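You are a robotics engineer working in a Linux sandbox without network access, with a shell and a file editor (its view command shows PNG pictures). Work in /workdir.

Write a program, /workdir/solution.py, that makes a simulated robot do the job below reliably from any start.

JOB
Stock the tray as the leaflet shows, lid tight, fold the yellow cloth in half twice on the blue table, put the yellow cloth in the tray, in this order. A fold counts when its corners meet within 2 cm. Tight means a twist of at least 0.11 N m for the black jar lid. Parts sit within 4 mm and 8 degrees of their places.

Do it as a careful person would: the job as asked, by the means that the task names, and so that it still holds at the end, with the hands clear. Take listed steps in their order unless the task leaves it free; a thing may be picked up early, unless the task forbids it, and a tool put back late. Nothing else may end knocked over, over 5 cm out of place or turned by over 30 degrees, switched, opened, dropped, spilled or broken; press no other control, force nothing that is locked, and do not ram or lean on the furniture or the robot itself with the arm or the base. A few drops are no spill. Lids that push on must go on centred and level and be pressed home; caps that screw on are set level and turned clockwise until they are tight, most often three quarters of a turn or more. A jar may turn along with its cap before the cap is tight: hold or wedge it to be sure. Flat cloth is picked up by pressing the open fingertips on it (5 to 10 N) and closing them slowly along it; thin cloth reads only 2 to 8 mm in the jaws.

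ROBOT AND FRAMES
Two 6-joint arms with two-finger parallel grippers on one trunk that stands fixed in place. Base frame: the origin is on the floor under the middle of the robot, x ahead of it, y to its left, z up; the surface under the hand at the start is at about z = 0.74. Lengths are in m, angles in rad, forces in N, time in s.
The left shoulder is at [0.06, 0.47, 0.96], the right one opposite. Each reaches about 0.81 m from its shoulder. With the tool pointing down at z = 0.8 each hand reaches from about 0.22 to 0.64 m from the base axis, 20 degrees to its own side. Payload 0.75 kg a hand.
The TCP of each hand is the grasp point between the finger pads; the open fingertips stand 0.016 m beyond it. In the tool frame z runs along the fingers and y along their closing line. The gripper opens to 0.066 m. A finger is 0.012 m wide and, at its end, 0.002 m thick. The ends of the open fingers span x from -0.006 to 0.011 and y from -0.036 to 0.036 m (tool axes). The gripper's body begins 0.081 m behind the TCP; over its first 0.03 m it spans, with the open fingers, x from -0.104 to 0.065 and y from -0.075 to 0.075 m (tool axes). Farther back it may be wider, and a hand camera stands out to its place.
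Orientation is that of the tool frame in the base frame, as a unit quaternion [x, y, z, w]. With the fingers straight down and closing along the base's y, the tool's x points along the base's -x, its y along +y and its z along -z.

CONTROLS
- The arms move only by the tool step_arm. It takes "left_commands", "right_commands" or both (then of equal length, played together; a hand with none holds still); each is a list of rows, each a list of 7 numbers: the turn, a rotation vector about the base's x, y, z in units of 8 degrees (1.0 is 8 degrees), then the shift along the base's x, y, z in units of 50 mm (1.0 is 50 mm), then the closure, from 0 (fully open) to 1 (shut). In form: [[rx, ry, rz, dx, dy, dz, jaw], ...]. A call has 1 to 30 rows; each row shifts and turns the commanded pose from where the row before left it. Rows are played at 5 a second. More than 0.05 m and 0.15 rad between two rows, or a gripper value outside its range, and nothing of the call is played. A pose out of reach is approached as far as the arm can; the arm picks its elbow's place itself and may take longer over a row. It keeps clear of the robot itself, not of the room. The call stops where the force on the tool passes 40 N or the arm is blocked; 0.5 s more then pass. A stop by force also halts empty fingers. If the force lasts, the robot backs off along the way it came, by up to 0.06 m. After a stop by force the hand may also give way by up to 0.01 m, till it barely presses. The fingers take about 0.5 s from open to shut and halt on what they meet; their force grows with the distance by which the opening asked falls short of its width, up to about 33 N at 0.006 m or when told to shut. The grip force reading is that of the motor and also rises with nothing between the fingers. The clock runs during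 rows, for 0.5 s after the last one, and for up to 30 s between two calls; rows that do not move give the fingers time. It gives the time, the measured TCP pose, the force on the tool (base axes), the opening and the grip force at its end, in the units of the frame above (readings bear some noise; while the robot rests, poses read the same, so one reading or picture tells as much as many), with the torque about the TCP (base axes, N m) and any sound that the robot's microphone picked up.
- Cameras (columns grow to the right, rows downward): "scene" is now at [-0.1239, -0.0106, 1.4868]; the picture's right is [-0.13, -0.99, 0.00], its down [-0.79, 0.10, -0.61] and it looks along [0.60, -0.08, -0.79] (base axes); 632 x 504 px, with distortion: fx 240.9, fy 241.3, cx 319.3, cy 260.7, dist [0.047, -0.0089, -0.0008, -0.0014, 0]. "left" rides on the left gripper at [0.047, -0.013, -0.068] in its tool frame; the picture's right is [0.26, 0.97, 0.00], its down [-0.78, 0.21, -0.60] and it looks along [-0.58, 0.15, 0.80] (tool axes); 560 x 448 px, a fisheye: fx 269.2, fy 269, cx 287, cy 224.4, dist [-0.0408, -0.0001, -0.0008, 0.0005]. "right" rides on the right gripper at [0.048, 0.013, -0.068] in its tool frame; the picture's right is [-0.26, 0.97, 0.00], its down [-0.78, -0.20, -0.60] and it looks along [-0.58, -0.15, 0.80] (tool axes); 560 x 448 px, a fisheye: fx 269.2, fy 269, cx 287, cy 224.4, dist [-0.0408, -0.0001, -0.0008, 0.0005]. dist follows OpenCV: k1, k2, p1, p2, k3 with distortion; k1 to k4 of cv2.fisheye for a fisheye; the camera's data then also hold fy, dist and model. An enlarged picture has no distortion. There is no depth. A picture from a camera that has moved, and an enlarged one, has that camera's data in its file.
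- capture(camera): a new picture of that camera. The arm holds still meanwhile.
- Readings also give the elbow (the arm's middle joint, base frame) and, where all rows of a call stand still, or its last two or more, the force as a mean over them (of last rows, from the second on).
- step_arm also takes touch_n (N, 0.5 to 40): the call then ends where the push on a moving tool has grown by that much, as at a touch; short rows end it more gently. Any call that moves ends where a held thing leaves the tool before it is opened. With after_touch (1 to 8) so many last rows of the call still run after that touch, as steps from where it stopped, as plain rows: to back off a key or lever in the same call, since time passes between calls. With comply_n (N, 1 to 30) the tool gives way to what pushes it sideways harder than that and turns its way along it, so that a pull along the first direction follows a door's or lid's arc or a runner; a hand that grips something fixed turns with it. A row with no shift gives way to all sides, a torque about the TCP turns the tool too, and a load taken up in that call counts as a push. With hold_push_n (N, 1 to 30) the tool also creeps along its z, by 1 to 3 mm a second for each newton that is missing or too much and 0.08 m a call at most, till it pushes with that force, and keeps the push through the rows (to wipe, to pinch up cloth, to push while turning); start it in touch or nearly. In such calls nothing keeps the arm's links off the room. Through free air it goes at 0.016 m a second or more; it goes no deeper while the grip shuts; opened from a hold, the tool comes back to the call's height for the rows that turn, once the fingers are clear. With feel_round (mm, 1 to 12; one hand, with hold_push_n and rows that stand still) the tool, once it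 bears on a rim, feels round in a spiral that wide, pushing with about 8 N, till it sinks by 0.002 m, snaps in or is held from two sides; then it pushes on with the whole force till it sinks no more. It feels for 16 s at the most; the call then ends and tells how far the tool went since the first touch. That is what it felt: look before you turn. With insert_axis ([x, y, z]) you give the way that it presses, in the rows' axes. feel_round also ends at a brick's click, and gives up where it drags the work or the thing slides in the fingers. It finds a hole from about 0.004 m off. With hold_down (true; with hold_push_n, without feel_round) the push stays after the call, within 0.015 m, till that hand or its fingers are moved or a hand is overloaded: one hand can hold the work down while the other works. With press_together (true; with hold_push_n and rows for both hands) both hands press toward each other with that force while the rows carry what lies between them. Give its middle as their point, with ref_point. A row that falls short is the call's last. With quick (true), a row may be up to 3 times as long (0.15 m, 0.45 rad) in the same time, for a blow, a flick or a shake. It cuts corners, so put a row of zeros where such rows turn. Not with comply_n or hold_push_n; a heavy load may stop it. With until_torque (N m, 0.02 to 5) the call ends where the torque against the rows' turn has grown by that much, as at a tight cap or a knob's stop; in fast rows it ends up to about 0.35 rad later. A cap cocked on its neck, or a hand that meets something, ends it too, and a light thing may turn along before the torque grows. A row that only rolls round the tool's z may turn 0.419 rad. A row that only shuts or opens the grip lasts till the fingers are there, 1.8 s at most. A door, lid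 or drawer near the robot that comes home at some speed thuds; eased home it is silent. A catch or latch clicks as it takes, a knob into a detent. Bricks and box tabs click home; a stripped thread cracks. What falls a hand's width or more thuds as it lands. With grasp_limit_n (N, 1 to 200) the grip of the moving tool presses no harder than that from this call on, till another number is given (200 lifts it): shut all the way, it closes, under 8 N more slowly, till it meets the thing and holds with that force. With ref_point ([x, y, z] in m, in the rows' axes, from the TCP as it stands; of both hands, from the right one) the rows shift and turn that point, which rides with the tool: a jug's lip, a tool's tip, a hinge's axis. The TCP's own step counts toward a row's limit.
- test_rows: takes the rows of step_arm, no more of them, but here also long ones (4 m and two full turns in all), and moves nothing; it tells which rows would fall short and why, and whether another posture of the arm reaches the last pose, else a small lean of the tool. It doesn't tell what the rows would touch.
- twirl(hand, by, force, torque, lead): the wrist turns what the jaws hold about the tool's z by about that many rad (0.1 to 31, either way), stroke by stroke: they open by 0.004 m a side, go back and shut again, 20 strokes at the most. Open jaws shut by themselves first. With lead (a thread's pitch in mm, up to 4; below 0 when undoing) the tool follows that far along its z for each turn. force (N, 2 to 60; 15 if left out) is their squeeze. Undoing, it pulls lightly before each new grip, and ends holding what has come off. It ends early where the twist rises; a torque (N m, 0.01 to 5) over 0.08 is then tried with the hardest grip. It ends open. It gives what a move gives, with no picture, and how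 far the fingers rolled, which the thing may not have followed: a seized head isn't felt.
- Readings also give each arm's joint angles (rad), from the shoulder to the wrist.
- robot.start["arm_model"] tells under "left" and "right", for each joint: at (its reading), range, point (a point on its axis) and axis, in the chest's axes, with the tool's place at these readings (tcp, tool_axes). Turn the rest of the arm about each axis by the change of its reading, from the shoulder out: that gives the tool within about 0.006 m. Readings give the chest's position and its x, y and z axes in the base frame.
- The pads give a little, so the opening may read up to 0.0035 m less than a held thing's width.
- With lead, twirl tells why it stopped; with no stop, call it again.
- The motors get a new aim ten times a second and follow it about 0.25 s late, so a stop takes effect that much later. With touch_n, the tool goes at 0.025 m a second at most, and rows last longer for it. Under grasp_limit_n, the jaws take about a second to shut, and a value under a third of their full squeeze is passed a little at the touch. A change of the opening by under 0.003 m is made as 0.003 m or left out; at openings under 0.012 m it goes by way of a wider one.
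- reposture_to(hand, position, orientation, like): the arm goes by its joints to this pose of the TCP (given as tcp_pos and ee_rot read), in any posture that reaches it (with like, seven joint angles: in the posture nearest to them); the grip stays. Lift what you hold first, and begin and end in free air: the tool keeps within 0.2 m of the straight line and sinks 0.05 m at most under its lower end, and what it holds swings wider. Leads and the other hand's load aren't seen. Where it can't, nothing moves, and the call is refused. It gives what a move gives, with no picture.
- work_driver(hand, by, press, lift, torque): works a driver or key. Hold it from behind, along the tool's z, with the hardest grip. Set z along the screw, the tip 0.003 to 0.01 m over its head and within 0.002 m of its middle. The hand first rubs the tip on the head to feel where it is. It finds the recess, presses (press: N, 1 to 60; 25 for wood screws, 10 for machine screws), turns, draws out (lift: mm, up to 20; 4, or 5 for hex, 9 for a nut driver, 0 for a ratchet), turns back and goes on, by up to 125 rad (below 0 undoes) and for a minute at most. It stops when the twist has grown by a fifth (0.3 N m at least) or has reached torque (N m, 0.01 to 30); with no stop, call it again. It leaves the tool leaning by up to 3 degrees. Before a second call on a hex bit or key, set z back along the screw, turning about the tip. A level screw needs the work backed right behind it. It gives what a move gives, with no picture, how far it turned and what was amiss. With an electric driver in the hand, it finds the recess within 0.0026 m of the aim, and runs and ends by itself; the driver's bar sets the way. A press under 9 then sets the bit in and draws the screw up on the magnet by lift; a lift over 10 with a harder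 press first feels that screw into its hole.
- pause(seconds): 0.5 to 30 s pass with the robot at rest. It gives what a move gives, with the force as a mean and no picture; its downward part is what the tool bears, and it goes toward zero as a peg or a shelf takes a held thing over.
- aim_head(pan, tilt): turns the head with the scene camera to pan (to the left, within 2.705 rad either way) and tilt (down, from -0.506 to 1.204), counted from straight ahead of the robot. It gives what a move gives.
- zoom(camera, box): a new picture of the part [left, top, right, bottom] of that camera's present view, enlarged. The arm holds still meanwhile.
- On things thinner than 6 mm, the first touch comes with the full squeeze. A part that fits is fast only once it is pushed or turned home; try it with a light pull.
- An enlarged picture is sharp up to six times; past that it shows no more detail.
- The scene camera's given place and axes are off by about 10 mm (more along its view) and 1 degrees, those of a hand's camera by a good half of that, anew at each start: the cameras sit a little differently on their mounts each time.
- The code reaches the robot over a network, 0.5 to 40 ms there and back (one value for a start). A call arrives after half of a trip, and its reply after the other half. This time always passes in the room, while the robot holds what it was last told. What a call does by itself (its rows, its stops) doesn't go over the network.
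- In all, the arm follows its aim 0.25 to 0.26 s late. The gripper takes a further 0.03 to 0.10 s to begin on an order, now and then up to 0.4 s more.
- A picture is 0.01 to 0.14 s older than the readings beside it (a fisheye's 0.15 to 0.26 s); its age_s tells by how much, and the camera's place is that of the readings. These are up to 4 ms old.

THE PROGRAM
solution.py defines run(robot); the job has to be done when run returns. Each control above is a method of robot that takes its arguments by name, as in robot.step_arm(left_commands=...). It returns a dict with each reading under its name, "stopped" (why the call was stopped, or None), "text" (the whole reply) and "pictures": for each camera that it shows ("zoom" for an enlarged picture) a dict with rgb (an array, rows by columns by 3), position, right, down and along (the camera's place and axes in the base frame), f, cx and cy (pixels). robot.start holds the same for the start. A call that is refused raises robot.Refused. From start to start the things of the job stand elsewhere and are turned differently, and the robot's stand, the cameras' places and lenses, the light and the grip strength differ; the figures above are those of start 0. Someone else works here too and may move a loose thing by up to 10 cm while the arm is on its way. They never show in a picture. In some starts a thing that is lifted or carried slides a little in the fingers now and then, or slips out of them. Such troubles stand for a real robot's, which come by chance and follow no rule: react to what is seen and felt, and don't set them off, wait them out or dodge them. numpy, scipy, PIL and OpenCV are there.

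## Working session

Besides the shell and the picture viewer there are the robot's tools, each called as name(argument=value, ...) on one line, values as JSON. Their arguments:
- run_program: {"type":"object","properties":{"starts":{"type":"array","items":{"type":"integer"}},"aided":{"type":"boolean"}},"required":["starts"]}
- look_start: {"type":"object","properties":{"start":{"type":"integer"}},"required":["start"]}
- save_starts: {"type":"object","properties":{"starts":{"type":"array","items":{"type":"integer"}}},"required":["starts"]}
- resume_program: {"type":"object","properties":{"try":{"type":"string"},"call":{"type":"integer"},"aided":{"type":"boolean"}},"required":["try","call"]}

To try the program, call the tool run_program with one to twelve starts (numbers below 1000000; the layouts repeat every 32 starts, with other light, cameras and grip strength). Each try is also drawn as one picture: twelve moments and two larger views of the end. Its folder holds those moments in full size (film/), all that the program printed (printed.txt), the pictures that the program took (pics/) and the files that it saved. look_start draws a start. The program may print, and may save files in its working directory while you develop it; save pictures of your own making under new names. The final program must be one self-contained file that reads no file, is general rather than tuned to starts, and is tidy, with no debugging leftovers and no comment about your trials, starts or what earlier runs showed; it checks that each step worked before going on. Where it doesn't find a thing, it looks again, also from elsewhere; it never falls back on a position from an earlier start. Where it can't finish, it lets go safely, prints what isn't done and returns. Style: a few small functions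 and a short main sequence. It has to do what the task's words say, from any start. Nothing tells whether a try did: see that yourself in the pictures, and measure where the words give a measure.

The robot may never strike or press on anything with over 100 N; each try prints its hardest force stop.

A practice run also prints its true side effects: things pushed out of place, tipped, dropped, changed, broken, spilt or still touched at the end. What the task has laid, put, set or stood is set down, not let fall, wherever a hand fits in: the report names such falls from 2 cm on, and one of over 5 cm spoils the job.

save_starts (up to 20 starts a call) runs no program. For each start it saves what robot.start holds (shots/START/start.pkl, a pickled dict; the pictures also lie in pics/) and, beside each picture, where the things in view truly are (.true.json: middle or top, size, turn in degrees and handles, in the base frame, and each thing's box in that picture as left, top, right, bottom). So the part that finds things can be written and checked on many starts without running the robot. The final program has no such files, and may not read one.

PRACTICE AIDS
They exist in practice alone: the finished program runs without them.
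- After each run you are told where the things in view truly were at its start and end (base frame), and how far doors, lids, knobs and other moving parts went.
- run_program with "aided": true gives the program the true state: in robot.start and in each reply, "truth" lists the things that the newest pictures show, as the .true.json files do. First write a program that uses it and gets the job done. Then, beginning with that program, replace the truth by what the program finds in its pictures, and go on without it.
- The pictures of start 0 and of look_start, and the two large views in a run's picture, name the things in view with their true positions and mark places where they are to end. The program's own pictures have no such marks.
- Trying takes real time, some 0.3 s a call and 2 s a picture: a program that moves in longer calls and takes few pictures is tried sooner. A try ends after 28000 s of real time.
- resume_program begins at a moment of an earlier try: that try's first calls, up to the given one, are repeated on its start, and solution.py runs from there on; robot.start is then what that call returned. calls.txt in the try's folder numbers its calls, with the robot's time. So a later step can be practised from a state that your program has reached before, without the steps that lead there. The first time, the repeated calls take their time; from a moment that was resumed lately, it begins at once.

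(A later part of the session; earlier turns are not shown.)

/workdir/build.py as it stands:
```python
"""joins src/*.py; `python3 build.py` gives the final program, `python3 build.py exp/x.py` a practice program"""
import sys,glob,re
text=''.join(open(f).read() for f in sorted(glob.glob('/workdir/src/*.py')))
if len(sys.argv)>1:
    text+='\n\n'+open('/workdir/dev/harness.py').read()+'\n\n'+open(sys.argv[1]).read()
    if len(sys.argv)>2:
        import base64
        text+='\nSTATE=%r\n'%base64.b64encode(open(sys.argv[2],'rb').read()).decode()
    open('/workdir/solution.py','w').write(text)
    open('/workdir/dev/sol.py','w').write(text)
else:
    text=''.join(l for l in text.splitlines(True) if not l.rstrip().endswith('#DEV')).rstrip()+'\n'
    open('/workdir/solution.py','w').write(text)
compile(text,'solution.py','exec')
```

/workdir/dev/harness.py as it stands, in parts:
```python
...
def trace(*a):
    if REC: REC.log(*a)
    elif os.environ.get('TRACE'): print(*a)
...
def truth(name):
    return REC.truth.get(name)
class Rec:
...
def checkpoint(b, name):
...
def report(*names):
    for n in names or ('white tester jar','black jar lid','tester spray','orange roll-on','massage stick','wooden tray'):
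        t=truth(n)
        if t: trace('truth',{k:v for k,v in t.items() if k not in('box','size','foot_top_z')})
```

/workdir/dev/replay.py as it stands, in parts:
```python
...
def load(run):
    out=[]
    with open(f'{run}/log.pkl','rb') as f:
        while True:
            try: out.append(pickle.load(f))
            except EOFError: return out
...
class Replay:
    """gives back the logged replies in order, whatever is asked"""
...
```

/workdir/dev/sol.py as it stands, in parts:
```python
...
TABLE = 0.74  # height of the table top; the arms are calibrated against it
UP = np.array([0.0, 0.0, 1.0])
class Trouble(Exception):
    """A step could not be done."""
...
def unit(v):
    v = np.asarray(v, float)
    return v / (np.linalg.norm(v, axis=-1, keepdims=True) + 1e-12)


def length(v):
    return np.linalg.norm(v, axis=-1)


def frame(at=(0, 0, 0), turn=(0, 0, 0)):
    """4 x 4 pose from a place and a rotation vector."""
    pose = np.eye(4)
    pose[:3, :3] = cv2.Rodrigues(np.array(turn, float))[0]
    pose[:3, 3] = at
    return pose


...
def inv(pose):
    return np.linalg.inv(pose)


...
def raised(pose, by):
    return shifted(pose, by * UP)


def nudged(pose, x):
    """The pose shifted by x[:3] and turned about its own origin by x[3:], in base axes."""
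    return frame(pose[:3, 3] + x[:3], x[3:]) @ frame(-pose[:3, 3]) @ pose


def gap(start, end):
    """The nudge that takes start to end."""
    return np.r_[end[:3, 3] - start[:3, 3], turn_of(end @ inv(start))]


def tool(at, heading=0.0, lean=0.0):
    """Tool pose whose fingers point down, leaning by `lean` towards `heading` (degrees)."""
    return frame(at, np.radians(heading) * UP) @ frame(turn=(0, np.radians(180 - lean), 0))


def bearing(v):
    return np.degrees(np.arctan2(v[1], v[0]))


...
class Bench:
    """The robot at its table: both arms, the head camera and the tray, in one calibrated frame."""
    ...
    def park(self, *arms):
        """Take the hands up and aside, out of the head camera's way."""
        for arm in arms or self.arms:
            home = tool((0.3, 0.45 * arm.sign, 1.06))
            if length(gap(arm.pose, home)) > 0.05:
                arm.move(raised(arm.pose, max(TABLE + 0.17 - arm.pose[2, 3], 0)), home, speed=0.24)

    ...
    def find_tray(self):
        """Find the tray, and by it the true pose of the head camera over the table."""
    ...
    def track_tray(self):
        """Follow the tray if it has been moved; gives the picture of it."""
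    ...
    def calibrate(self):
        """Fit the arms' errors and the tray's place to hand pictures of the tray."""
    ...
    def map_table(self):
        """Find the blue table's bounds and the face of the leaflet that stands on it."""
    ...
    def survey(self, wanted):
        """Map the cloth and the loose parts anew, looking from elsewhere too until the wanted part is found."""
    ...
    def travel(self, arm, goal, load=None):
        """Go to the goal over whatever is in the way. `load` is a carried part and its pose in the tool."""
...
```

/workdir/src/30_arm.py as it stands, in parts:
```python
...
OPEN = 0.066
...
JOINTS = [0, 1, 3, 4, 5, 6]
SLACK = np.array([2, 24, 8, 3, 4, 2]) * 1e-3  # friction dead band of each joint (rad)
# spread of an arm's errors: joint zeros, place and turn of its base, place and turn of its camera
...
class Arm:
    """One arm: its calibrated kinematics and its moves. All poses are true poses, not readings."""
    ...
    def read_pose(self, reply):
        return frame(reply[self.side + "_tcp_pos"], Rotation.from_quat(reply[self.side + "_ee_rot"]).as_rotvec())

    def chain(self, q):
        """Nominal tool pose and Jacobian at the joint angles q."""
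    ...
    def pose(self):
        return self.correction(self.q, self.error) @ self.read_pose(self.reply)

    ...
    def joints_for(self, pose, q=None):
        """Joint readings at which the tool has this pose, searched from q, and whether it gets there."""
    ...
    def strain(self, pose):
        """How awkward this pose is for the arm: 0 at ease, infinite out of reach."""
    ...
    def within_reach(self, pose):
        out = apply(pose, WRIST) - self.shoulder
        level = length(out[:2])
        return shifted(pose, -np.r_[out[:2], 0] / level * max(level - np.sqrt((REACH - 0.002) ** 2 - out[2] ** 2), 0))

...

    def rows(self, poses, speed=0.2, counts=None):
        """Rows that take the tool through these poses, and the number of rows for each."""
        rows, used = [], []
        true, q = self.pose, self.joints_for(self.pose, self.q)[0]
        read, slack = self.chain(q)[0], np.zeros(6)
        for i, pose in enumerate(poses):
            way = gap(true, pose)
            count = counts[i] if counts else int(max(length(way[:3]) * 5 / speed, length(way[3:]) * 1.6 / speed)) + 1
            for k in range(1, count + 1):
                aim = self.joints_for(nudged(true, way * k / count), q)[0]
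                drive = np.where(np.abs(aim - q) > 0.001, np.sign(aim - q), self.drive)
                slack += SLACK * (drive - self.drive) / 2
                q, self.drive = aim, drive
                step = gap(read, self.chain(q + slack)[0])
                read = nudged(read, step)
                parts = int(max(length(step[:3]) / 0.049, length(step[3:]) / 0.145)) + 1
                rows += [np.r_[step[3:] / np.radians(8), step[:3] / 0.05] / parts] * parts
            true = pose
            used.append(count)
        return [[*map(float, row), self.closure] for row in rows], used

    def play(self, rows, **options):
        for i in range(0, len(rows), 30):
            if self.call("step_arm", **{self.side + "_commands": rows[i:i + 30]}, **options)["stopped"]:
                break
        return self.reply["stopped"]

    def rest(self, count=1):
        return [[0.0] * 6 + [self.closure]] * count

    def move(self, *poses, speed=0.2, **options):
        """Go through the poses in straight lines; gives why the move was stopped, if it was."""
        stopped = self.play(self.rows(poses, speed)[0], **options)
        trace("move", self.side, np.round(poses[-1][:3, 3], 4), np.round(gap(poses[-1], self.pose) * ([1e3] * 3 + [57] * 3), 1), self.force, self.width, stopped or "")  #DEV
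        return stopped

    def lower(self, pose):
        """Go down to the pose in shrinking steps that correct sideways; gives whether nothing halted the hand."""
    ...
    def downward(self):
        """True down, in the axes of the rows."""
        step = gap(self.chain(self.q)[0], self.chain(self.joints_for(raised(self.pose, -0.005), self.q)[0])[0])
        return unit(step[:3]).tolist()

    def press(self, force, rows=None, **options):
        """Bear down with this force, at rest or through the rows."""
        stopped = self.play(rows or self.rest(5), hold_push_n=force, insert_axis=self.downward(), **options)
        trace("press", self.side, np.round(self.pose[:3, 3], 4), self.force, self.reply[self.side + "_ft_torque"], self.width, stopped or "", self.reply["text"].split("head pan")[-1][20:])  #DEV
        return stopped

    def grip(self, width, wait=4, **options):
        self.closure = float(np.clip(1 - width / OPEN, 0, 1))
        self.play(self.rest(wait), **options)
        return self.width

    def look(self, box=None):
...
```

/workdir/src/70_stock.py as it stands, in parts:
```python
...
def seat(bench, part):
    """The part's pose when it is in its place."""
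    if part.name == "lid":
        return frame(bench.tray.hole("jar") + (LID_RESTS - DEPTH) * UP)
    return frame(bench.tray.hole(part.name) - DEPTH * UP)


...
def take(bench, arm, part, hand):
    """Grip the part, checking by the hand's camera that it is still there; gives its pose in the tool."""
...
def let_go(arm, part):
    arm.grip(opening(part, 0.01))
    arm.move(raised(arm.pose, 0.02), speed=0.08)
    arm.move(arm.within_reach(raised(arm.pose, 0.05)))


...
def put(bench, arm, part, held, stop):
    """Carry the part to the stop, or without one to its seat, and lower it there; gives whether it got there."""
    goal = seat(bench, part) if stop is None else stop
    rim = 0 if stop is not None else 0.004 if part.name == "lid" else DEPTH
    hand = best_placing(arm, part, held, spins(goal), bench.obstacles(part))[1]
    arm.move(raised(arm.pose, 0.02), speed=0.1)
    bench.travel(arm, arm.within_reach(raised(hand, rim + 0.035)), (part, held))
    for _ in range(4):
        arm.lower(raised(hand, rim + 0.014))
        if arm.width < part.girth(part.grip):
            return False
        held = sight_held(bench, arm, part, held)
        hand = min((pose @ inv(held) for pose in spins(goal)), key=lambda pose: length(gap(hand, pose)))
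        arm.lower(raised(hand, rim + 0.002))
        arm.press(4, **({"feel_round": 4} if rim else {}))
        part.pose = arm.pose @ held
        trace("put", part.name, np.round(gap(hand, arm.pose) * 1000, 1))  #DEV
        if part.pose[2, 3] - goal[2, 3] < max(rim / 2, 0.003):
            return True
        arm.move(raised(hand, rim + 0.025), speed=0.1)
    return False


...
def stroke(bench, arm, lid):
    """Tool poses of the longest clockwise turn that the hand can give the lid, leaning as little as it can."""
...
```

```bash
cd /workdir && cat > dev/fric4.py <<'E'
import sys; sys.path.insert(0,'/workdir/dev')
from replay import *
from scipy.optimize import least_squares
def data(run,side,x):
    log=load(run) if run not in L else L[run]; L[run]=log
    a=Arm(R.setdefault(run,Replay(run)),side); cmd=nudged(a.read_pose(log[0][3]),x); qc=a.q; out=[]; drive=np.zeros(6); back=np.zeros(6)
    for n,name,kw,r in log[1:]:
        if name!='step_arm' or side+'_commands' not in kw: continue
        if r['stopped'] or 'hold_push_n' in kw: break
        rows=np.array(kw[side+'_commands'])
        for row in rows:
            cmd=nudged(cmd,np.r_[row[3:6]*0.05,row[:3]*np.radians(8)]); q2=a.joints_for(cmd,qc)[0]
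            back=np.clip(back+(q2-qc)/(BAND/2),-1,1); qc=q2
        a.reply=r; qm=a.joints_for(a.read_pose(r),a.q)[0]
        if a.pose[2,3]>0.8 or a.width>0.05: out.append(np.r_[qc-qm,back,qm,n,a.force])
    return np.array(out)
L={};R={}; BAND=np.array([4,30,10,4,6,3])*1e-3
def design(d,j):
    q=d[:,12:18]; s=q[:,1]; g3=np.sin(s+q[:,2]); g2=np.sin(s+0.2)
    return np.c_[np.ones(len(d)),d[:,6+j],g2,g3] if j in (1,2) else np.c_[np.ones(len(d)),d[:,6+j]]
for run,side in (('runs/011_start34','right'),('runs/011_start54','right'),('runs/011_start35','right'),('runs/011_start34','left'),('runs/012_start40','left')):
    def res(x,show=False):
        d=data(run,side,x); out=[]
        for j in range(6):
            A=design(d,j); c=np.linalg.lstsq(A,d[:,j],rcond=None)[0]; out.append(d[:,j]-A@c)
            if show: print('  ',j,np.round(c*1e3,1),'rms',round(out[-1].std()*1e3,1))
        return np.r_[np.concatenate(out),x*0.1]
    x=np.zeros(6)
    for it in range(2):
        r=res(x); J=np.stack([(res(x+e*1e-3)-r)/1e-3 for e in np.eye(6)],1); x=x-np.linalg.lstsq(J,r,rcond=None)[0]
    a=Arm(R[run],side); p=a.read_pose(L[run][0][3])
    print(run,side,np.round(x*1e3,1),'rms0',res(np.zeros(6)).std(),'rms',res(x).std(),'to down',np.round(gap(p,tool(p[:3,3]))[3:]*1e3,1),p[:3,3]); res(x,True)
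E
python3 dev/fric4.py
```

```text
runs/011_start34 right [ 1.2  0.1  8.1 16.2 -5.4 -1.1] rms0 0.011653038208970998 rms 0.004160631782020077 to down [12. -6. -6.] [ 0.2804 -0.0677  1.0393]
   0 [-1.2  2. ] rms 2.3
   1 [-11.7  14.2 -16.3   7.8] rms 3.3
   2 [-8.8  6.7 -0.  -3.3] rms 4.7
   3 [0.1 2.6] rms 4.1
   4 [1.  4.4] rms 4.8
   5 [-1.8  2.7] rms 5.1
runs/011_start54 right [  0.8   0.7   7.7  15.4 -12.9  -1. ] rms0 0.010138908318592262 rms 0.0041446364245239274 to down [ 12. -10.  -6.] [ 0.3222 -0.1435  1.0415]
   0 [1.5 2.2] rms 1.7
   1 [-10.   15.4 -18.7   0.3] rms 3.9
   2 [-1.   6.5 -3.  -9.3] rms 4.5
   3 [-0.8  3.3] rms 4.3
   4 [3.6 2.7] rms 4.8
   5 [4.2 3.7] rms 5.0
runs/011_start35 right [  1.1   0.4   8.7  16.5 -14.6  -0.8] rms0 0.010787724825522834 rms 0.004170895700159026 to down [ 10. -10.  -6.] [ 0.3377 -0.0991  0.9867]
   0 [-2.6  1.7] rms 2.3
   1 [-38.1  12.   -8.4  29.5] rms 5.6
   2 [ 33.6   7.6  -3.6 -46.3] rms 4.5
   3 [-0.6  5.3] rms 3.2
   4 [0.5 3.3] rms 5.6
   5 [-1.6  3.1] rms 3.2
runs/011_start34 left [ -0.3  -0.8   9.3  -9.4 -17.5  -0.1] rms0 0.011689670586102052 rms 0.00423885944385286 to down [ -8. -14.   2.] [0.4573 0.2989 0.9796]
   0 [1.5 1.3] rms 2.6
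   1 [-17.8  16.4 -25.2  11.7] rms 4.6
   2 [-15.5   8.7   6.3   5.7] rms 4.3
   3 [0.5 5.3] rms 4.3
   4 [1.9 4.9] rms 5.3
   5 [0.1 2.8] rms 4.2
runs/012_start40 left [ -0.2  -0.1   6.9  -8.9 -18.3   0.1] rms0 0.009127155231103488 rms 0.0032775752177138496 to down [ -8. -12.   2.] [0.393  0.2749 1.0526]
   0 [0.8 1.7] rms 2.3
   1 [-14.5  15.1 -18.7   5.8] rms 2.9
   2 [  4.3   7.2  -5.  -11.7] rms 3.1
   3 [-2.9  3.9] rms 3.2
   4 [0.2 5.2] rms 4.6
   5 [2.4 0.5] rms 3.4
```

```bash
cd /workdir && python3 - <<'E'
p='src/30_arm.py'; s=open(p).read()
s=s.replace("SLACK = np.array([2, 24, 8, 3, 4, 2]) * 1e-3  # friction dead band of each joint (rad)","SLACK = np.array([1.5, 13, 5, 2, 2.5, 1.5]) * 1e-3  # how far friction lets each joint trail its aim (rad)")
a=s.index('    def rows('); b=s.index('    def play(')
s=s[:a]+'''    def aim(self, q):
        """The commanded pose that holds the joints at q against sag and friction."""
        sag = np.array([0, -0.012 - 0.016 * np.sin(q[1] + 0.2), -0.01, 0, 0.002, 0])
        return self.chain(q + sag + SLACK * self.drive)[0]

    def rows(self, poses, counts):
        """Rows that take the tool through these poses, with so many rows for each."""
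        true, q, rows = self.pose, self.joints_for(self.pose, self.q)[0], []
        aim = self.aim(q)
        for pose, count in zip(poses, counts):
            for k in range(1, count + 1):
                before, q = q, self.joints_for(nudged(true, gap(true, pose) * k / count), q)[0]
                self.drive = np.where(np.abs(q - before) > 0.001, np.sign(q - before), self.drive)
                step, aim = gap(aim, self.aim(q)), self.aim(q)
                parts = int(max(length(step[:3]) / 0.049, length(step[3:]) / 0.145)) + 1
                rows += [np.r_[step[3:] / np.radians(8), step[:3] / 0.05] / parts] * parts
            true = pose
        return [[*map(float, row), self.closure] for row in rows]

    def counts(self, poses, speed):
        """How many rows each leg through the poses takes at this speed."""
        ways = [gap(start, end) for start, end in zip([self.pose, *poses], poses)]
        return [int(max(length(way[:3]) * 5, length(way[3:]) * 1.6) / speed) + 1 for way in ways]

'''+s[b:]
s=s.replace("self.play(self.rows(poses, speed)[0], **options)","self.play(self.rows(poses, self.counts(poses, speed)), **options)")
s=s.replace('''self.width, stopped or "", self.reply["text"].split("head pan")[-1][20:])  #DEV
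        return stopped
''','''self.width, (stopped or "")[:70])  #DEV
        self.drive[1] = 1
        return stopped

    def ease(self):
        """Take the push away again, without lifting."""
        for _ in range(4):
            if self.force[2] > 5:
                self.play([[0.0] * 3 + [-way * min(self.force[2] - 2, 15) / 50 for way in self.downward()] + [self.closure]])
''')
s+='''def together(paths, speed=0.2):
    """Take both hands through their poses at once; `paths` gives equally many for each arm."""
    counts = np.max([arm.counts(poses, speed) for arm, poses in paths.items()], 0)
    rows = {arm: arm.rows(poses, counts) for arm, poses in paths.items()}
    most = max(map(len, rows.values()))
    for i in range(0, most, 30):
        reply = next(iter(paths)).robot.step_arm(**{
            arm.side + "_commands": (rows[arm] + arm.rest(most))[i:min(i + 30, most)] for arm in paths})
        for arm in paths:
            arm.reply = reply
        if reply["stopped"]:
            break
    for arm, poses in paths.items(): trace("move2", arm.side, np.round(poses[-1][:3, 3], 4), np.round(gap(poses[-1], arm.pose) * ([1e3] * 3 + [57] * 3), 1), arm.force, arm.width, reply["stopped"] or "")  #DEV
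    return reply["stopped"]


'''
open(p,'w').write(s)

p='src/70_stock.py'; s=open(p).read()
s=s.replace('''        arm.lower(raised(hand, rim + 0.002))
        arm.press(4, **({"feel_round": 4} if rim else {}))
        part.pose = arm.pose @ held
        trace("put", part.name, np.round(gap(hand, arm.pose) * 1000, 1))  #DEV
        if part.pose[2, 3] - goal[2, 3] < max(rim / 2, 0.003):
            return True
''','''        arm.lower(raised(hand, rim + 0.002))
        if not arm.lower(hand) and rim:
            arm.press(4, feel_round=4)
        part.pose = arm.pose @ held
        trace("put", part.name, np.round(gap(hand, arm.pose) * 1000, 1))  #DEV
        if part.pose[2, 3] - goal[2, 3] < max(rim / 2, 0.004):
            arm.ease()
            return True
''')
s+='''def tighten(bench, lid):
    """Turn the lid stroke by stroke, pressing the jar fast in its hole, until the twist has risen enough."""
    arm, turned, idle = bench.right, 0, None
    while turned < 1500:
        poses = stroke(bench, arm, lid)
        turned += 10 * len(poses)
        if take(bench, arm, lid, poses[0]) is None:
            bench.park()
            bench.track_tray()
            lid.pose = seat(bench, lid)
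            continue
        force = 6 if idle is None else 22 if turned < 900 else 27
        arm.press(force)
        axis = frame(lid.pose[:3, 3])
        turns = [axis @ frame(turn=np.radians(-10 * k) * UP) @ inv(axis) @ arm.pose for k in range(1, len(poses))]
        arm.press(force, arm.rows(turns, [1] * len(turns)) + arm.rest(3), until_torque=0.45)
        twist = arm.reply["right_ft_torque"][2]
        trace("twist", turned, len(poses), twist); report('white tester jar', 'black jar lid')  #DEV
        arm.ease()
        let_go(arm, lid)
        idle = min(twist, 0.08) if idle is None else idle
        if turned > 300 and twist - idle > 0.16:
            return
    raise Trouble("the lid did not get tight")


'''
open(p,'w').write(s)
E
cat > exp/cloth1.py <<'E'
TIP=np.array([0.002,0,0.016])
def cl(b,centre=(0.48,0.25,0.8),r=0.25):
    v=b.look(np.array(centre),r); t=truth('yellow cloth'); trace('cloth',t['own_corners'],t['lies_open'],t['top_z']); return np.array(t['own_corners']),np.array(t['centre'])
def pinch_pose(arm,point,heading):
    c=[(arm.strain(tool(point,h,l)@frame(-TIP))+abs(l)/15+abs(d)/20,tool(point,h,l)@frame(-TIP)) for d in (0,15,-15,30,-30) for h in (heading+d,heading+d+180) for l in (0,10,20,30,40)]
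    return min(c,key=lambda c:c[0])[1]
def pinch(b,arm,pose,width,force=7):
    arm.closure=1-width/OPEN
    b.travel(arm,arm.within_reach(raised(pose,0.05))); arm.lower(raised(pose,0.003)); arm.look()
    arm.press(force)
    rows=[[0.0]*6+[float(c)] for c in np.linspace(arm.closure,1,8)[1:]]; arm.closure=1.0
    arm.press(force,rows+arm.rest(3)); arm.look()
    arm.move(raised(arm.pose,0.06),speed=0.1); arm.look()
def run(robot):
    robot=Rec(robot); b=Bench(robot)
    b.park(); b.find_tray(); b.calibrate(); b.map_table(); b.survey(b.parts[0])
    checkpoint(b,'cal'); arm=b.left
    c,m=cl(b)
    variant=int(round(m[0]*1000))%4
    inset,width,turn=[(0.025,0.035,0),(0.015,0.022,0),(0.012,0.04,90),(0.035,0.05,0)][variant]; trace('variant',inset,width,turn)
    out=unit((c[1]-m)*[1,1,0]); point=np.r_[c[1][:2],TABLE]-inset*out
    pinch(b,arm,pinch_pose(arm,point,bearing(out)+turn),width); cl(b)
    h=bearing(-arm.pose[:3,0])
    arm.move(tool((0.45,0.3,1.2),h)); cl(b,(0.45,0.3,1.0),0.3); arm.look()
    arm.move(tool((0.62,0.3,1.14),h,10),tool((0.56,0.3,0.95),h),tool((0.40,0.3,0.8),h),tool((0.29,0.3,0.765),h),speed=0.15); cl(b)
    arm.grip(0.04); arm.move(raised(arm.pose,0.08)); b.park(); cl(b)
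E
python3 build.py exp/cloth1.py
```

```text
(no output)
```

run_program(starts=[4,6,7,9,13,17,21], aided=true)

```text
start 4: the program ran to its end; ended at 98 s after 75 calls; force stops 0; side effects: none; picture: runs/013_start4/film.png
truly, at the start (base frame, m): white tester jar middle [0.551, -0.107, 0.766], turned 162.0 degrees; tester spray middle [0.302, 0.171, 0.779], turned -117.0 degrees; orange roll-on middle [0.328, 0.053, 0.775], turned 97.0 degrees; massage stick middle [0.358, -0.083, 0.749], turned -127.0 degrees; black jar lid middle [0.455, 0.05, 0.747], turned 119.0 degrees; yellow cloth middle [0.563, 0.325, 0.756], its own corners [[0.498, 0.278, 0.741], [0.511, 0.428, 0.742], [0.619, 0.298, 0.756], [0.587, 0.2, 0.741]], 31% lying open; blue table top [0.546, 0.018, 0.74], turned 90.0 degrees; tray top [0.416, -0.282, 0.746], turned -90.0 degrees; wooden tray middle [0.45, -0.282, 0.755], turned -90.0 degrees; tray leaflet middle [0.732, -0.202, 0.873], turned -90.0 degrees
truly, at the end (base frame, m): white tester jar middle [0.551, -0.107, 0.766], turned 162.0 degrees; tester spray middle [0.302, 0.171, 0.779], turned -117.0 degrees; orange roll-on middle [0.328, 0.053, 0.775], turned 97.0 degrees; massage stick middle [0.358, -0.083, 0.749], turned -127.0 degrees; black jar lid middle [0.455, 0.05, 0.747], turned 119.0 degrees; yellow cloth middle [0.482, 0.291, 0.753], its own corners [[0.495, 0.343, 0.743], [0.269, 0.311, 0.754], [0.495, 0.351, 0.742], [0.56, 0.286, 0.742]], 31% lying open; blue table top [0.546, 0.018, 0.74], turned 90.0 degrees; tray top [0.416, -0.282, 0.746], turned -90.0 degrees; spray carton middle [0.346, -0.56, 0.756], turned -6.0 degrees; soap middle [0.461, -0.56, 0.75], turned -6.0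 degrees; wooden tray middle [0.45, -0.282, 0.755], turned -90.0 degrees; red coupling middle [0.516, 0.572, 0.748], turned 90.0 degrees; gift box inner wall middle [0.446, -0.673, 0.741], turned to -0.0 degrees (shut 90.0, open 0.0); balm tin middle [0.551, -0.565, 0.749], turned -90.0 degrees; blue coupling middle [0.461, 0.672, 0.748], turned 90.0 degrees; gift box right front ear middle [0.326, -0.726, 0.741], turned to -0.0 degrees (shut 90.0, open 0.0)
truly, parts that move: gift box inner wall turns from 90 (shut) to 0 (open) degrees: -0 at the start, -0 to -0 on the way, -0 at the end; gift box right front ear turns from 90 (shut) to 0 (open) degrees: -0 at the start, -0 to -0 on the way, -0 at the end; gift box wall top turns from 90 (shut) to 0 (open) degrees: -0 at the start, -0 to -0 on the way, -0 at the end; gift box front wall turns from 90 (shut) to 0 (open) degrees: -0 at the start, -0 to -0 on the way, -0 at the end

start 6: the program ran to its end; ended at 92 s after 76 calls; force stops 0; side effects: none; picture: runs/013_start6/film.png
truly, at the start (base frame, m): white tester jar middle [0.568, -0.085, 0.766], turned 90.0 degrees; tester spray middle [0.434, 0.092, 0.779], turned -26.0 degrees; orange roll-on middle [0.378, 0.063, 0.775], turned 120.0 degrees; massage stick middle [0.479, -0.067, 0.749], turned -75.0 degrees; black jar lid middle [0.475, 0.018, 0.747], turned -103.0 degrees; yellow cloth middle [0.518, 0.277, 0.756], its own corners [[0.502, 0.188, 0.743], [0.412, 0.301, 0.765], [0.566, 0.277, 0.767], [0.656, 0.215, 0.742]], 31% lying open; blue table top [0.546, 0.018, 0.74], turned 90.0 degrees; tray top [0.416, -0.282, 0.746], turned -90.0 degrees; wooden tray middle [0.45, -0.282, 0.755], turned -90.0 degrees
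truly, at the end (base frame, m): white tester jar middle [0.568, -0.085, 0.766], turned 90.0 degrees; tester spray middle [0.434, 0.092, 0.779], turned -26.0 degrees; orange roll-on middle [0.378, 0.063, 0.775], turned 120.0 degrees; massage stick middle [0.479, -0.067, 0.749], turned -75.0 degrees; black jar lid middle [0.475, 0.018, 0.747], turned -103.0 degrees; yellow cloth middle [0.45, 0.306, 0.759], its own corners [[0.466, 0.327, 0.749], [0.348, 0.37, 0.756], [0.49, 0.368, 0.741], [0.524, 0.281, 0.742]], 23% lying open; blue table top [0.546, 0.018, 0.74], turned 90.0 degrees; tray top [0.416, -0.282, 0.746], turned -90.0 degrees; spray carton middle [0.346, -0.56, 0.756], turned -6.0 degrees; soap middle [0.461, -0.56, 0.75], turned -6.0 degrees; red coupling middle [0.516, 0.572, 0.748], turned 90.0 degrees; wooden tray middle [0.45, -0.282, 0.755], turned -90.0 degrees; blue coupling middle [0.461, 0.672, 0.748], turned 90.0 degrees; gift box inner wall middle [0.446, -0.673, 0.741], turned to -0.0 degrees (shut 90.0, open 0.0); balm tin middle [0.551, -0.565, 0.749], turned -90.0 degrees; gift box right front ear middle [0.326, -0.726, 0.741], turned to -0.0 degrees (shut 90.0, open 0.0)
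truly, parts that move: gift box inner wall turns from 90 (shut) to 0 (open) degrees: -0 at the start, -0 to -0 on the way, -0 at the end; gift box right front ear turns from 90 (shut) to 0 (open) degrees: -0 at the start, -0 to -0 on the way, -0 at the end; gift box wall top turns from 90 (shut) to 0 (open) degrees: -0 at the start, -0 to -0 on the way, -0 at the end; gift box front wall turns from 90 (shut) to 0 (open) degrees: -0 at the start, -0 to -0 on the way, -0 at the end

start 7: the program ran to its end; ended at 89 s after 78 calls; force stops 0; side effects: none; picture: runs/013_start7/film.png
truly, at the start (base frame, m): white tester jar middle [0.506, -0.073, 0.766], turned -52.0 degrees; tester spray middle [0.513, 0.01, 0.779], turned -72.0 degrees; orange roll-on middle [0.417, 0.1, 0.775], turned 151.0 degrees; massage stick middle [0.414, -0.114, 0.749], turned -78.0 degrees; black jar lid middle [0.638, 0.079, 0.747], turned -127.0 degrees; yellow cloth middle [0.512, 0.324, 0.758], its own corners [[0.459, 0.263, 0.741], [0.446, 0.414, 0.742], [0.565, 0.296, 0.762], [0.548, 0.196, 0.741]], 26% lying open; tray top [0.416, -0.282, 0.746], turned -90.0 degrees; wooden tray middle [0.45, -0.282, 0.755], turned -90.0 degrees; tray leaflet middle [0.741, -0.202, 0.873], turned -90.0 degrees
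truly, at the end (base frame, m): white tester jar middle [0.506, -0.073, 0.766], turned -52.0 degrees; tester spray middle [0.513, 0.01, 0.779], turned -72.0 degrees; orange roll-on middle [0.417, 0.1, 0.775], turned 151.0 degrees; massage stick middle [0.414, -0.114, 0.749], turned -78.0 degrees; black jar lid middle [0.638, 0.079, 0.747], turned -127.0 degrees; yellow cloth middle [0.462, 0.321, 0.759], its own corners [[0.433, 0.377, 0.748], [0.363, 0.448, 0.741], [0.446, 0.379, 0.741], [0.527, 0.286, 0.742]], 24% lying open; blue table top [0.546, 0.018, 0.74], turned 90.0 degrees; tray top [0.416, -0.282, 0.746], turned -90.0 degrees; spray carton middle [0.346, -0.56, 0.756], turned -6.0 degrees; soap middle [0.461, -0.56, 0.75], turned -6.0 degrees; wooden tray middle [0.45, -0.282, 0.755], turned -90.0 degrees; red coupling middle [0.516, 0.572, 0.748], turned 90.0 degrees; gift box inner wall middle [0.446, -0.673, 0.741], turned to -0.0 degrees (shut 90.0, open 0.0); balm tin middle [0.551, -0.565, 0.749], turned -90.0 degrees; gift box right front ear middle [0.326, -0.726, 0.741], turned to -0.0 degrees (shut 90.0, open 0.0); blue coupling middle [0.461, 0.672, 0.748], turned 90.0 degrees
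truly, parts that move: gift box inner wall turns from 90 (shut) to 0 (open) degrees: -0 at the start, -0 to -0 on the way, -0 at the end; gift box right front ear turns from 90 (shut) to 0 (open) degrees: -0 at the start, -0 to -0 on the way, -0 at the end; gift box wall top turns from 90 (shut) to 0 (open) degrees: -0 at the start, -0 to -0 on the way, -0 at the end; gift box front wall turns from 90 (shut) to 0 (open) degrees: -0 at the start, -0 to -0 on the way, -0 at the end

start 9: the program ran to its end; ended at 96 s after 76 calls; force stops 0; side effects: none; picture: runs/013_start9/film.png
truly, at the start (base frame, m): white tester jar middle [0.433, 0.078, 0.766], turned -57.0 degrees; tester spray middle [0.511, -0.054, 0.779], turned 33.0 degrees; orange roll-on middle [0.507, 0.097, 0.775], turned 170.0 degrees; massage stick middle [0.355, -0.115, 0.749], turned -87.0 degrees; black jar lid middle [0.35, -0.015, 0.747], turned -45.0 degrees; yellow cloth middle [0.519, 0.363, 0.757], its own corners [[0.469, 0.302, 0.741], [0.438, 0.446, 0.742], [0.581, 0.344, 0.768], [0.581, 0.221, 0.741]], 32% lying open; blue table top [0.546, 0.018, 0.74], turned 90.0 degrees; tray top [0.416, -0.282, 0.746], turned -90.0 degrees; wooden tray middle [0.45, -0.282, 0.755], turned -90.0 degrees; tray leaflet middle [0.733, -0.19, 0.873], turned -93.0 degrees
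truly, at the end (base frame, m): white tester jar middle [0.433, 0.078, 0.766], turned -57.0 degrees; tester spray middle [0.511, -0.054, 0.779], turned 33.0 degrees; orange roll-on middle [0.507, 0.097, 0.775], turned 170.0 degrees; massage stick middle [0.355, -0.115, 0.749], turned -87.0 degrees; black jar lid middle [0.35, -0.015, 0.747], turned -45.0 degrees; yellow cloth middle [0.449, 0.324, 0.754], its own corners [[0.416, 0.286, 0.741], [0.26, 0.31, 0.748], [0.414, 0.311, 0.741], [0.437, 0.339, 0.741]], 32% lying open; blue table top [0.546, 0.018, 0.74], turned 90.0 degrees; tray top [0.416, -0.282, 0.746], turned -90.0 degrees; spray carton middle [0.346, -0.56, 0.756], turned -6.0 degrees; soap middle [0.461, -0.56, 0.75], turned -6.0 degrees; wooden tray middle [0.45, -0.282, 0.755], turned -90.0 degrees; red coupling middle [0.516, 0.572, 0.748], turned 90.0 degrees; gift box inner wall middle [0.446, -0.673, 0.741], turned to -0.0 degrees (shut 90.0, open 0.0); balm tin middle [0.551, -0.565, 0.749], turned -90.0 degrees; blue coupling middle [0.461, 0.672, 0.748], turned 90.0 degrees; gift box right front ear middle [0.326, -0.726, 0.741], turned to -0.0 degrees (shut 90.0, open 0.0)
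truly, parts that move: gift box inner wall turns from 90 (shut) to 0 (open) degrees: -0 at the start, -0 to -0 on the way, -0 at the end; gift box right front ear turns from 90 (shut) to 0 (open) degrees: -0 at the start, -0 to -0 on the way, -0 at the end; gift box wall top turns from 90 (shut) to 0 (open) degrees: -0 at the start, -0 to -0 on the way, -0 at the end; gift box front wall turns from 90 (shut) to 0 (open) degrees: -0 at the start, -0 to -0 on the way, -0 at the end

start 13: the program ran to its end; ended at 92 s after 77 calls; force stops 0; side effects: none; picture: runs/013_start13/film.png
truly, at the start (base frame, m): white tester jar middle [0.518, 0.048, 0.766], turned 12.0 degrees; tester spray middle [0.498, -0.118, 0.779], turned -117.0 degrees; orange roll-on middle [0.366, -0.017, 0.775], turned 150.0 degrees; massage stick middle [0.49, -0.044, 0.749], turned -61.0 degrees; black jar lid middle [0.293, -0.068, 0.747], turned -70.0 degrees; yellow cloth middle [0.565, 0.259, 0.759], its own corners [[0.509, 0.194, 0.741], [0.493, 0.339, 0.741], [0.626, 0.24, 0.756], [0.58, 0.129, 0.742]], 29% lying open; blue table top [0.546, 0.018, 0.74], turned 90.0 degrees; tray top [0.416, -0.282, 0.746], turned -90.0 degrees; wooden tray middle [0.45, -0.282, 0.755], turned -90.0 degrees; tray leaflet middle [0.73, -0.172, 0.873], turned -90.0 degrees
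truly, at the end (base frame, m): white tester jar middle [0.518, 0.048, 0.766], turned 12.0 degrees; tester spray middle [0.498, -0.118, 0.779], turned -117.0 degrees; orange roll-on middle [0.366, -0.017, 0.775], turned 150.0 degrees; massage stick middle [0.49, -0.044, 0.749], turned -61.0 degrees; black jar lid middle [0.293, -0.068, 0.747], turned -70.0 degrees; yellow cloth middle [0.565, 0.259, 0.759], its own corners [[0.509, 0.194, 0.741], [0.491, 0.342, 0.742], [0.626, 0.24, 0.756], [0.58, 0.129, 0.742]], 29% lying open; blue table top [0.546, 0.018, 0.74], turned 90.0 degrees; tray top [0.416, -0.282, 0.746], turned -90.0 degrees; spray carton middle [0.346, -0.56, 0.756], turned -6.0 degrees; soap middle [0.461, -0.56, 0.75], turned -6.0 degrees; wooden tray middle [0.45, -0.282, 0.755], turned -90.0 degrees; red coupling middle [0.516, 0.572, 0.748], turned 90.0 degrees; gift box inner wall middle [0.446, -0.673, 0.741], turned to -0.0 degrees (shut 90.0, open 0.0); balm tin middle [0.551, -0.565, 0.749], turned -90.0 degrees; blue coupling middle [0.461, 0.672, 0.748], turned 90.0 degrees; gift box right front ear middle [0.326, -0.726, 0.741], turned to -0.0 degrees (shut 90.0, open 0.0)
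truly, parts that move: gift box inner wall turns from 90 (shut) to 0 (open) degrees: -0 at the start, -0 to -0 on the way, -0 at the end; gift box right front ear turns from 90 (shut) to 0 (open) degrees: -0 at the start, -0 to -0 on the way, -0 at the end; gift box wall top turns from 90 (shut) to 0 (open) degrees: -0 at the start, -0 to -0 on the way, -0 at the end; gift box front wall turns from 90 (shut) to 0 (open) degrees: -0 at the start, -0 to -0 on the way, -0 at the end

start 17: the program ran to its end; ended at 85 s after 74 calls; force stops 0; side effects: none; picture: runs/013_start17/film.png
truly, at the start (base frame, m): white tester jar middle [0.355, -0.017, 0.766], turned -62.0 degrees; tester spray middle [0.395, 0.083, 0.779], turned 4.0 degrees; orange roll-on middle [0.525, -0.053, 0.775], turned 78.0 degrees; massage stick middle [0.408, -0.086, 0.749], turned -76.0 degrees; black jar lid middle [0.523, 0.029, 0.747], turned 117.0 degrees; yellow cloth middle [0.566, 0.311, 0.759], its own corners [[0.493, 0.277, 0.742], [0.515, 0.412, 0.742], [0.612, 0.283, 0.766], [0.571, 0.196, 0.741]], 28% lying open; blue table top [0.546, 0.018, 0.74], turned 90.0 degrees; tray top [0.416, -0.282, 0.746], turned -90.0 degrees; wooden tray middle [0.45, -0.282, 0.755], turned -90.0 degrees
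truly, at the end (base frame, m): white tester jar middle [0.355, -0.017, 0.766], turned -62.0 degrees; tester spray middle [0.395, 0.083, 0.779], turned 4.0 degrees; orange roll-on middle [0.525, -0.053, 0.775], turned 78.0 degrees; massage stick middle [0.408, -0.086, 0.749], turned -76.0 degrees; black jar lid middle [0.523, 0.029, 0.747], turned 117.0 degrees; yellow cloth middle [0.469, 0.28, 0.753], its own corners [[0.484, 0.33, 0.743], [0.274, 0.303, 0.741], [0.552, 0.397, 0.741], [0.518, 0.272, 0.742]], 48% lying open; blue table top [0.546, 0.018, 0.74], turned 90.0 degrees; tray top [0.416, -0.282, 0.746], turned -90.0 degrees; spray carton middle [0.346, -0.56, 0.756], turned -6.0 degrees; soap middle [0.461, -0.56, 0.75], turned -6.0 degrees; red coupling middle [0.516, 0.572, 0.748], turned 90.0 degrees; wooden tray middle [0.45, -0.282, 0.755], turned -90.0 degrees; blue coupling middle [0.461, 0.672, 0.748], turned 90.0 degrees; gift box inner wall middle [0.446, -0.673, 0.741], turned to -0.0 degrees (shut 90.0, open 0.0); balm tin middle [0.551, -0.565, 0.749], turned -90.0 degrees; gift box right front ear middle [0.325, -0.726, 0.741], turned to -0.0 degrees (shut 90.0, open 0.0)
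truly, parts that move: gift box inner wall turns from 90 (shut) to 0 (open) degrees: -0 at the start, -0 to -0 on the way, -0 at the end; gift box right front ear turns from 90 (shut) to 0 (open) degrees: -0 at the start, -0 to -0 on the way, -0 at the end; gift box wall top turns from 90 (shut) to 0 (open) degrees: -0 at the start, -0 to -0 on the way, -0 at the end; gift box front wall turns from 90 (shut) to 0 (open) degrees: -0 at the start, -0 to -0 on the way, -0 at the end

start 21: the program ran to its end; ended at 99 s after 78 calls; force stops 0; side effects: none; picture: runs/013_start21/film.png
truly, at the start (base frame, m): white tester jar middle [0.324, 0.017, 0.766], turned -77.0 degrees; tester spray middle [0.468, 0.039, 0.779], turned -94.0 degrees; orange roll-on middle [0.587, -0.061, 0.775], turned 72.0 degrees; massage stick middle [0.371, -0.096, 0.749], turned -57.0 degrees; black jar lid middle [0.523, -0.05, 0.747], turned -160.0 degrees; yellow cloth middle [0.551, 0.333, 0.758], its own corners [[0.486, 0.287, 0.742], [0.496, 0.43, 0.743], [0.584, 0.319, 0.774], [0.608, 0.209, 0.743]], 28% lying open; blue table top [0.546, 0.018, 0.74], turned 90.0 degrees; tray top [0.416, -0.282, 0.746], turned -90.0 degrees; wooden tray middle [0.45, -0.282, 0.755], turned -90.0 degrees; tray leaflet middle [0.727, -0.126, 0.873], turned -87.0 degrees
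truly, at the end (base frame, m): white tester jar middle [0.324, 0.017, 0.766], turned -77.0 degrees; tester spray middle [0.468, 0.039, 0.779], turned -94.0 degrees; orange roll-on middle [0.587, -0.061, 0.775], turned 72.0 degrees; massage stick middle [0.371, -0.096, 0.749], turned -57.0 degrees; black jar lid middle [0.523, -0.05, 0.747], turned -160.0 degrees; yellow cloth middle [0.545, 0.331, 0.758], its own corners [[0.485, 0.284, 0.741], [0.468, 0.411, 0.742], [0.587, 0.326, 0.762], [0.609, 0.209, 0.743]], 29% lying open; blue table top [0.546, 0.018, 0.74], turned 90.0 degrees; tray top [0.416, -0.282, 0.746], turned -90.0 degrees; spray carton middle [0.346, -0.56, 0.756], turned -6.0 degrees; soap middle [0.461, -0.56, 0.75], turned -6.0 degrees; wooden tray middle [0.45, -0.282, 0.755], turned -90.0 degrees; red coupling middle [0.516, 0.572, 0.748], turned 90.0 degrees; gift box inner wall middle [0.446, -0.673, 0.741], turned to -0.0 degrees (shut 90.0, open 0.0); balm tin middle [0.551, -0.565, 0.749], turned -90.0 degrees; blue coupling middle [0.461, 0.672, 0.748], turned 90.0 degrees; gift box right front ear middle [0.325, -0.726, 0.741], turned to -0.0 degrees (shut 90.0, open 0.0)
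truly, parts that move: gift box inner wall turns from 90 (shut) to 0 (open) degrees: -0 at the start, -0 to -0 on the way, -0 at the end; gift box right front ear turns from 90 (shut) to 0 (open) degrees: -0 at the start, -0 to -0 on the way, -0 at the end; gift box wall top turns from 90 (shut) to 0 (open) degrees: -0 at the start, -0 to -0 on the way, -0 at the end; gift box front wall turns from 90 (shut) to 0 (open) degrees: -0 at the start, -0 to -0 on the way, -0 at the end
```

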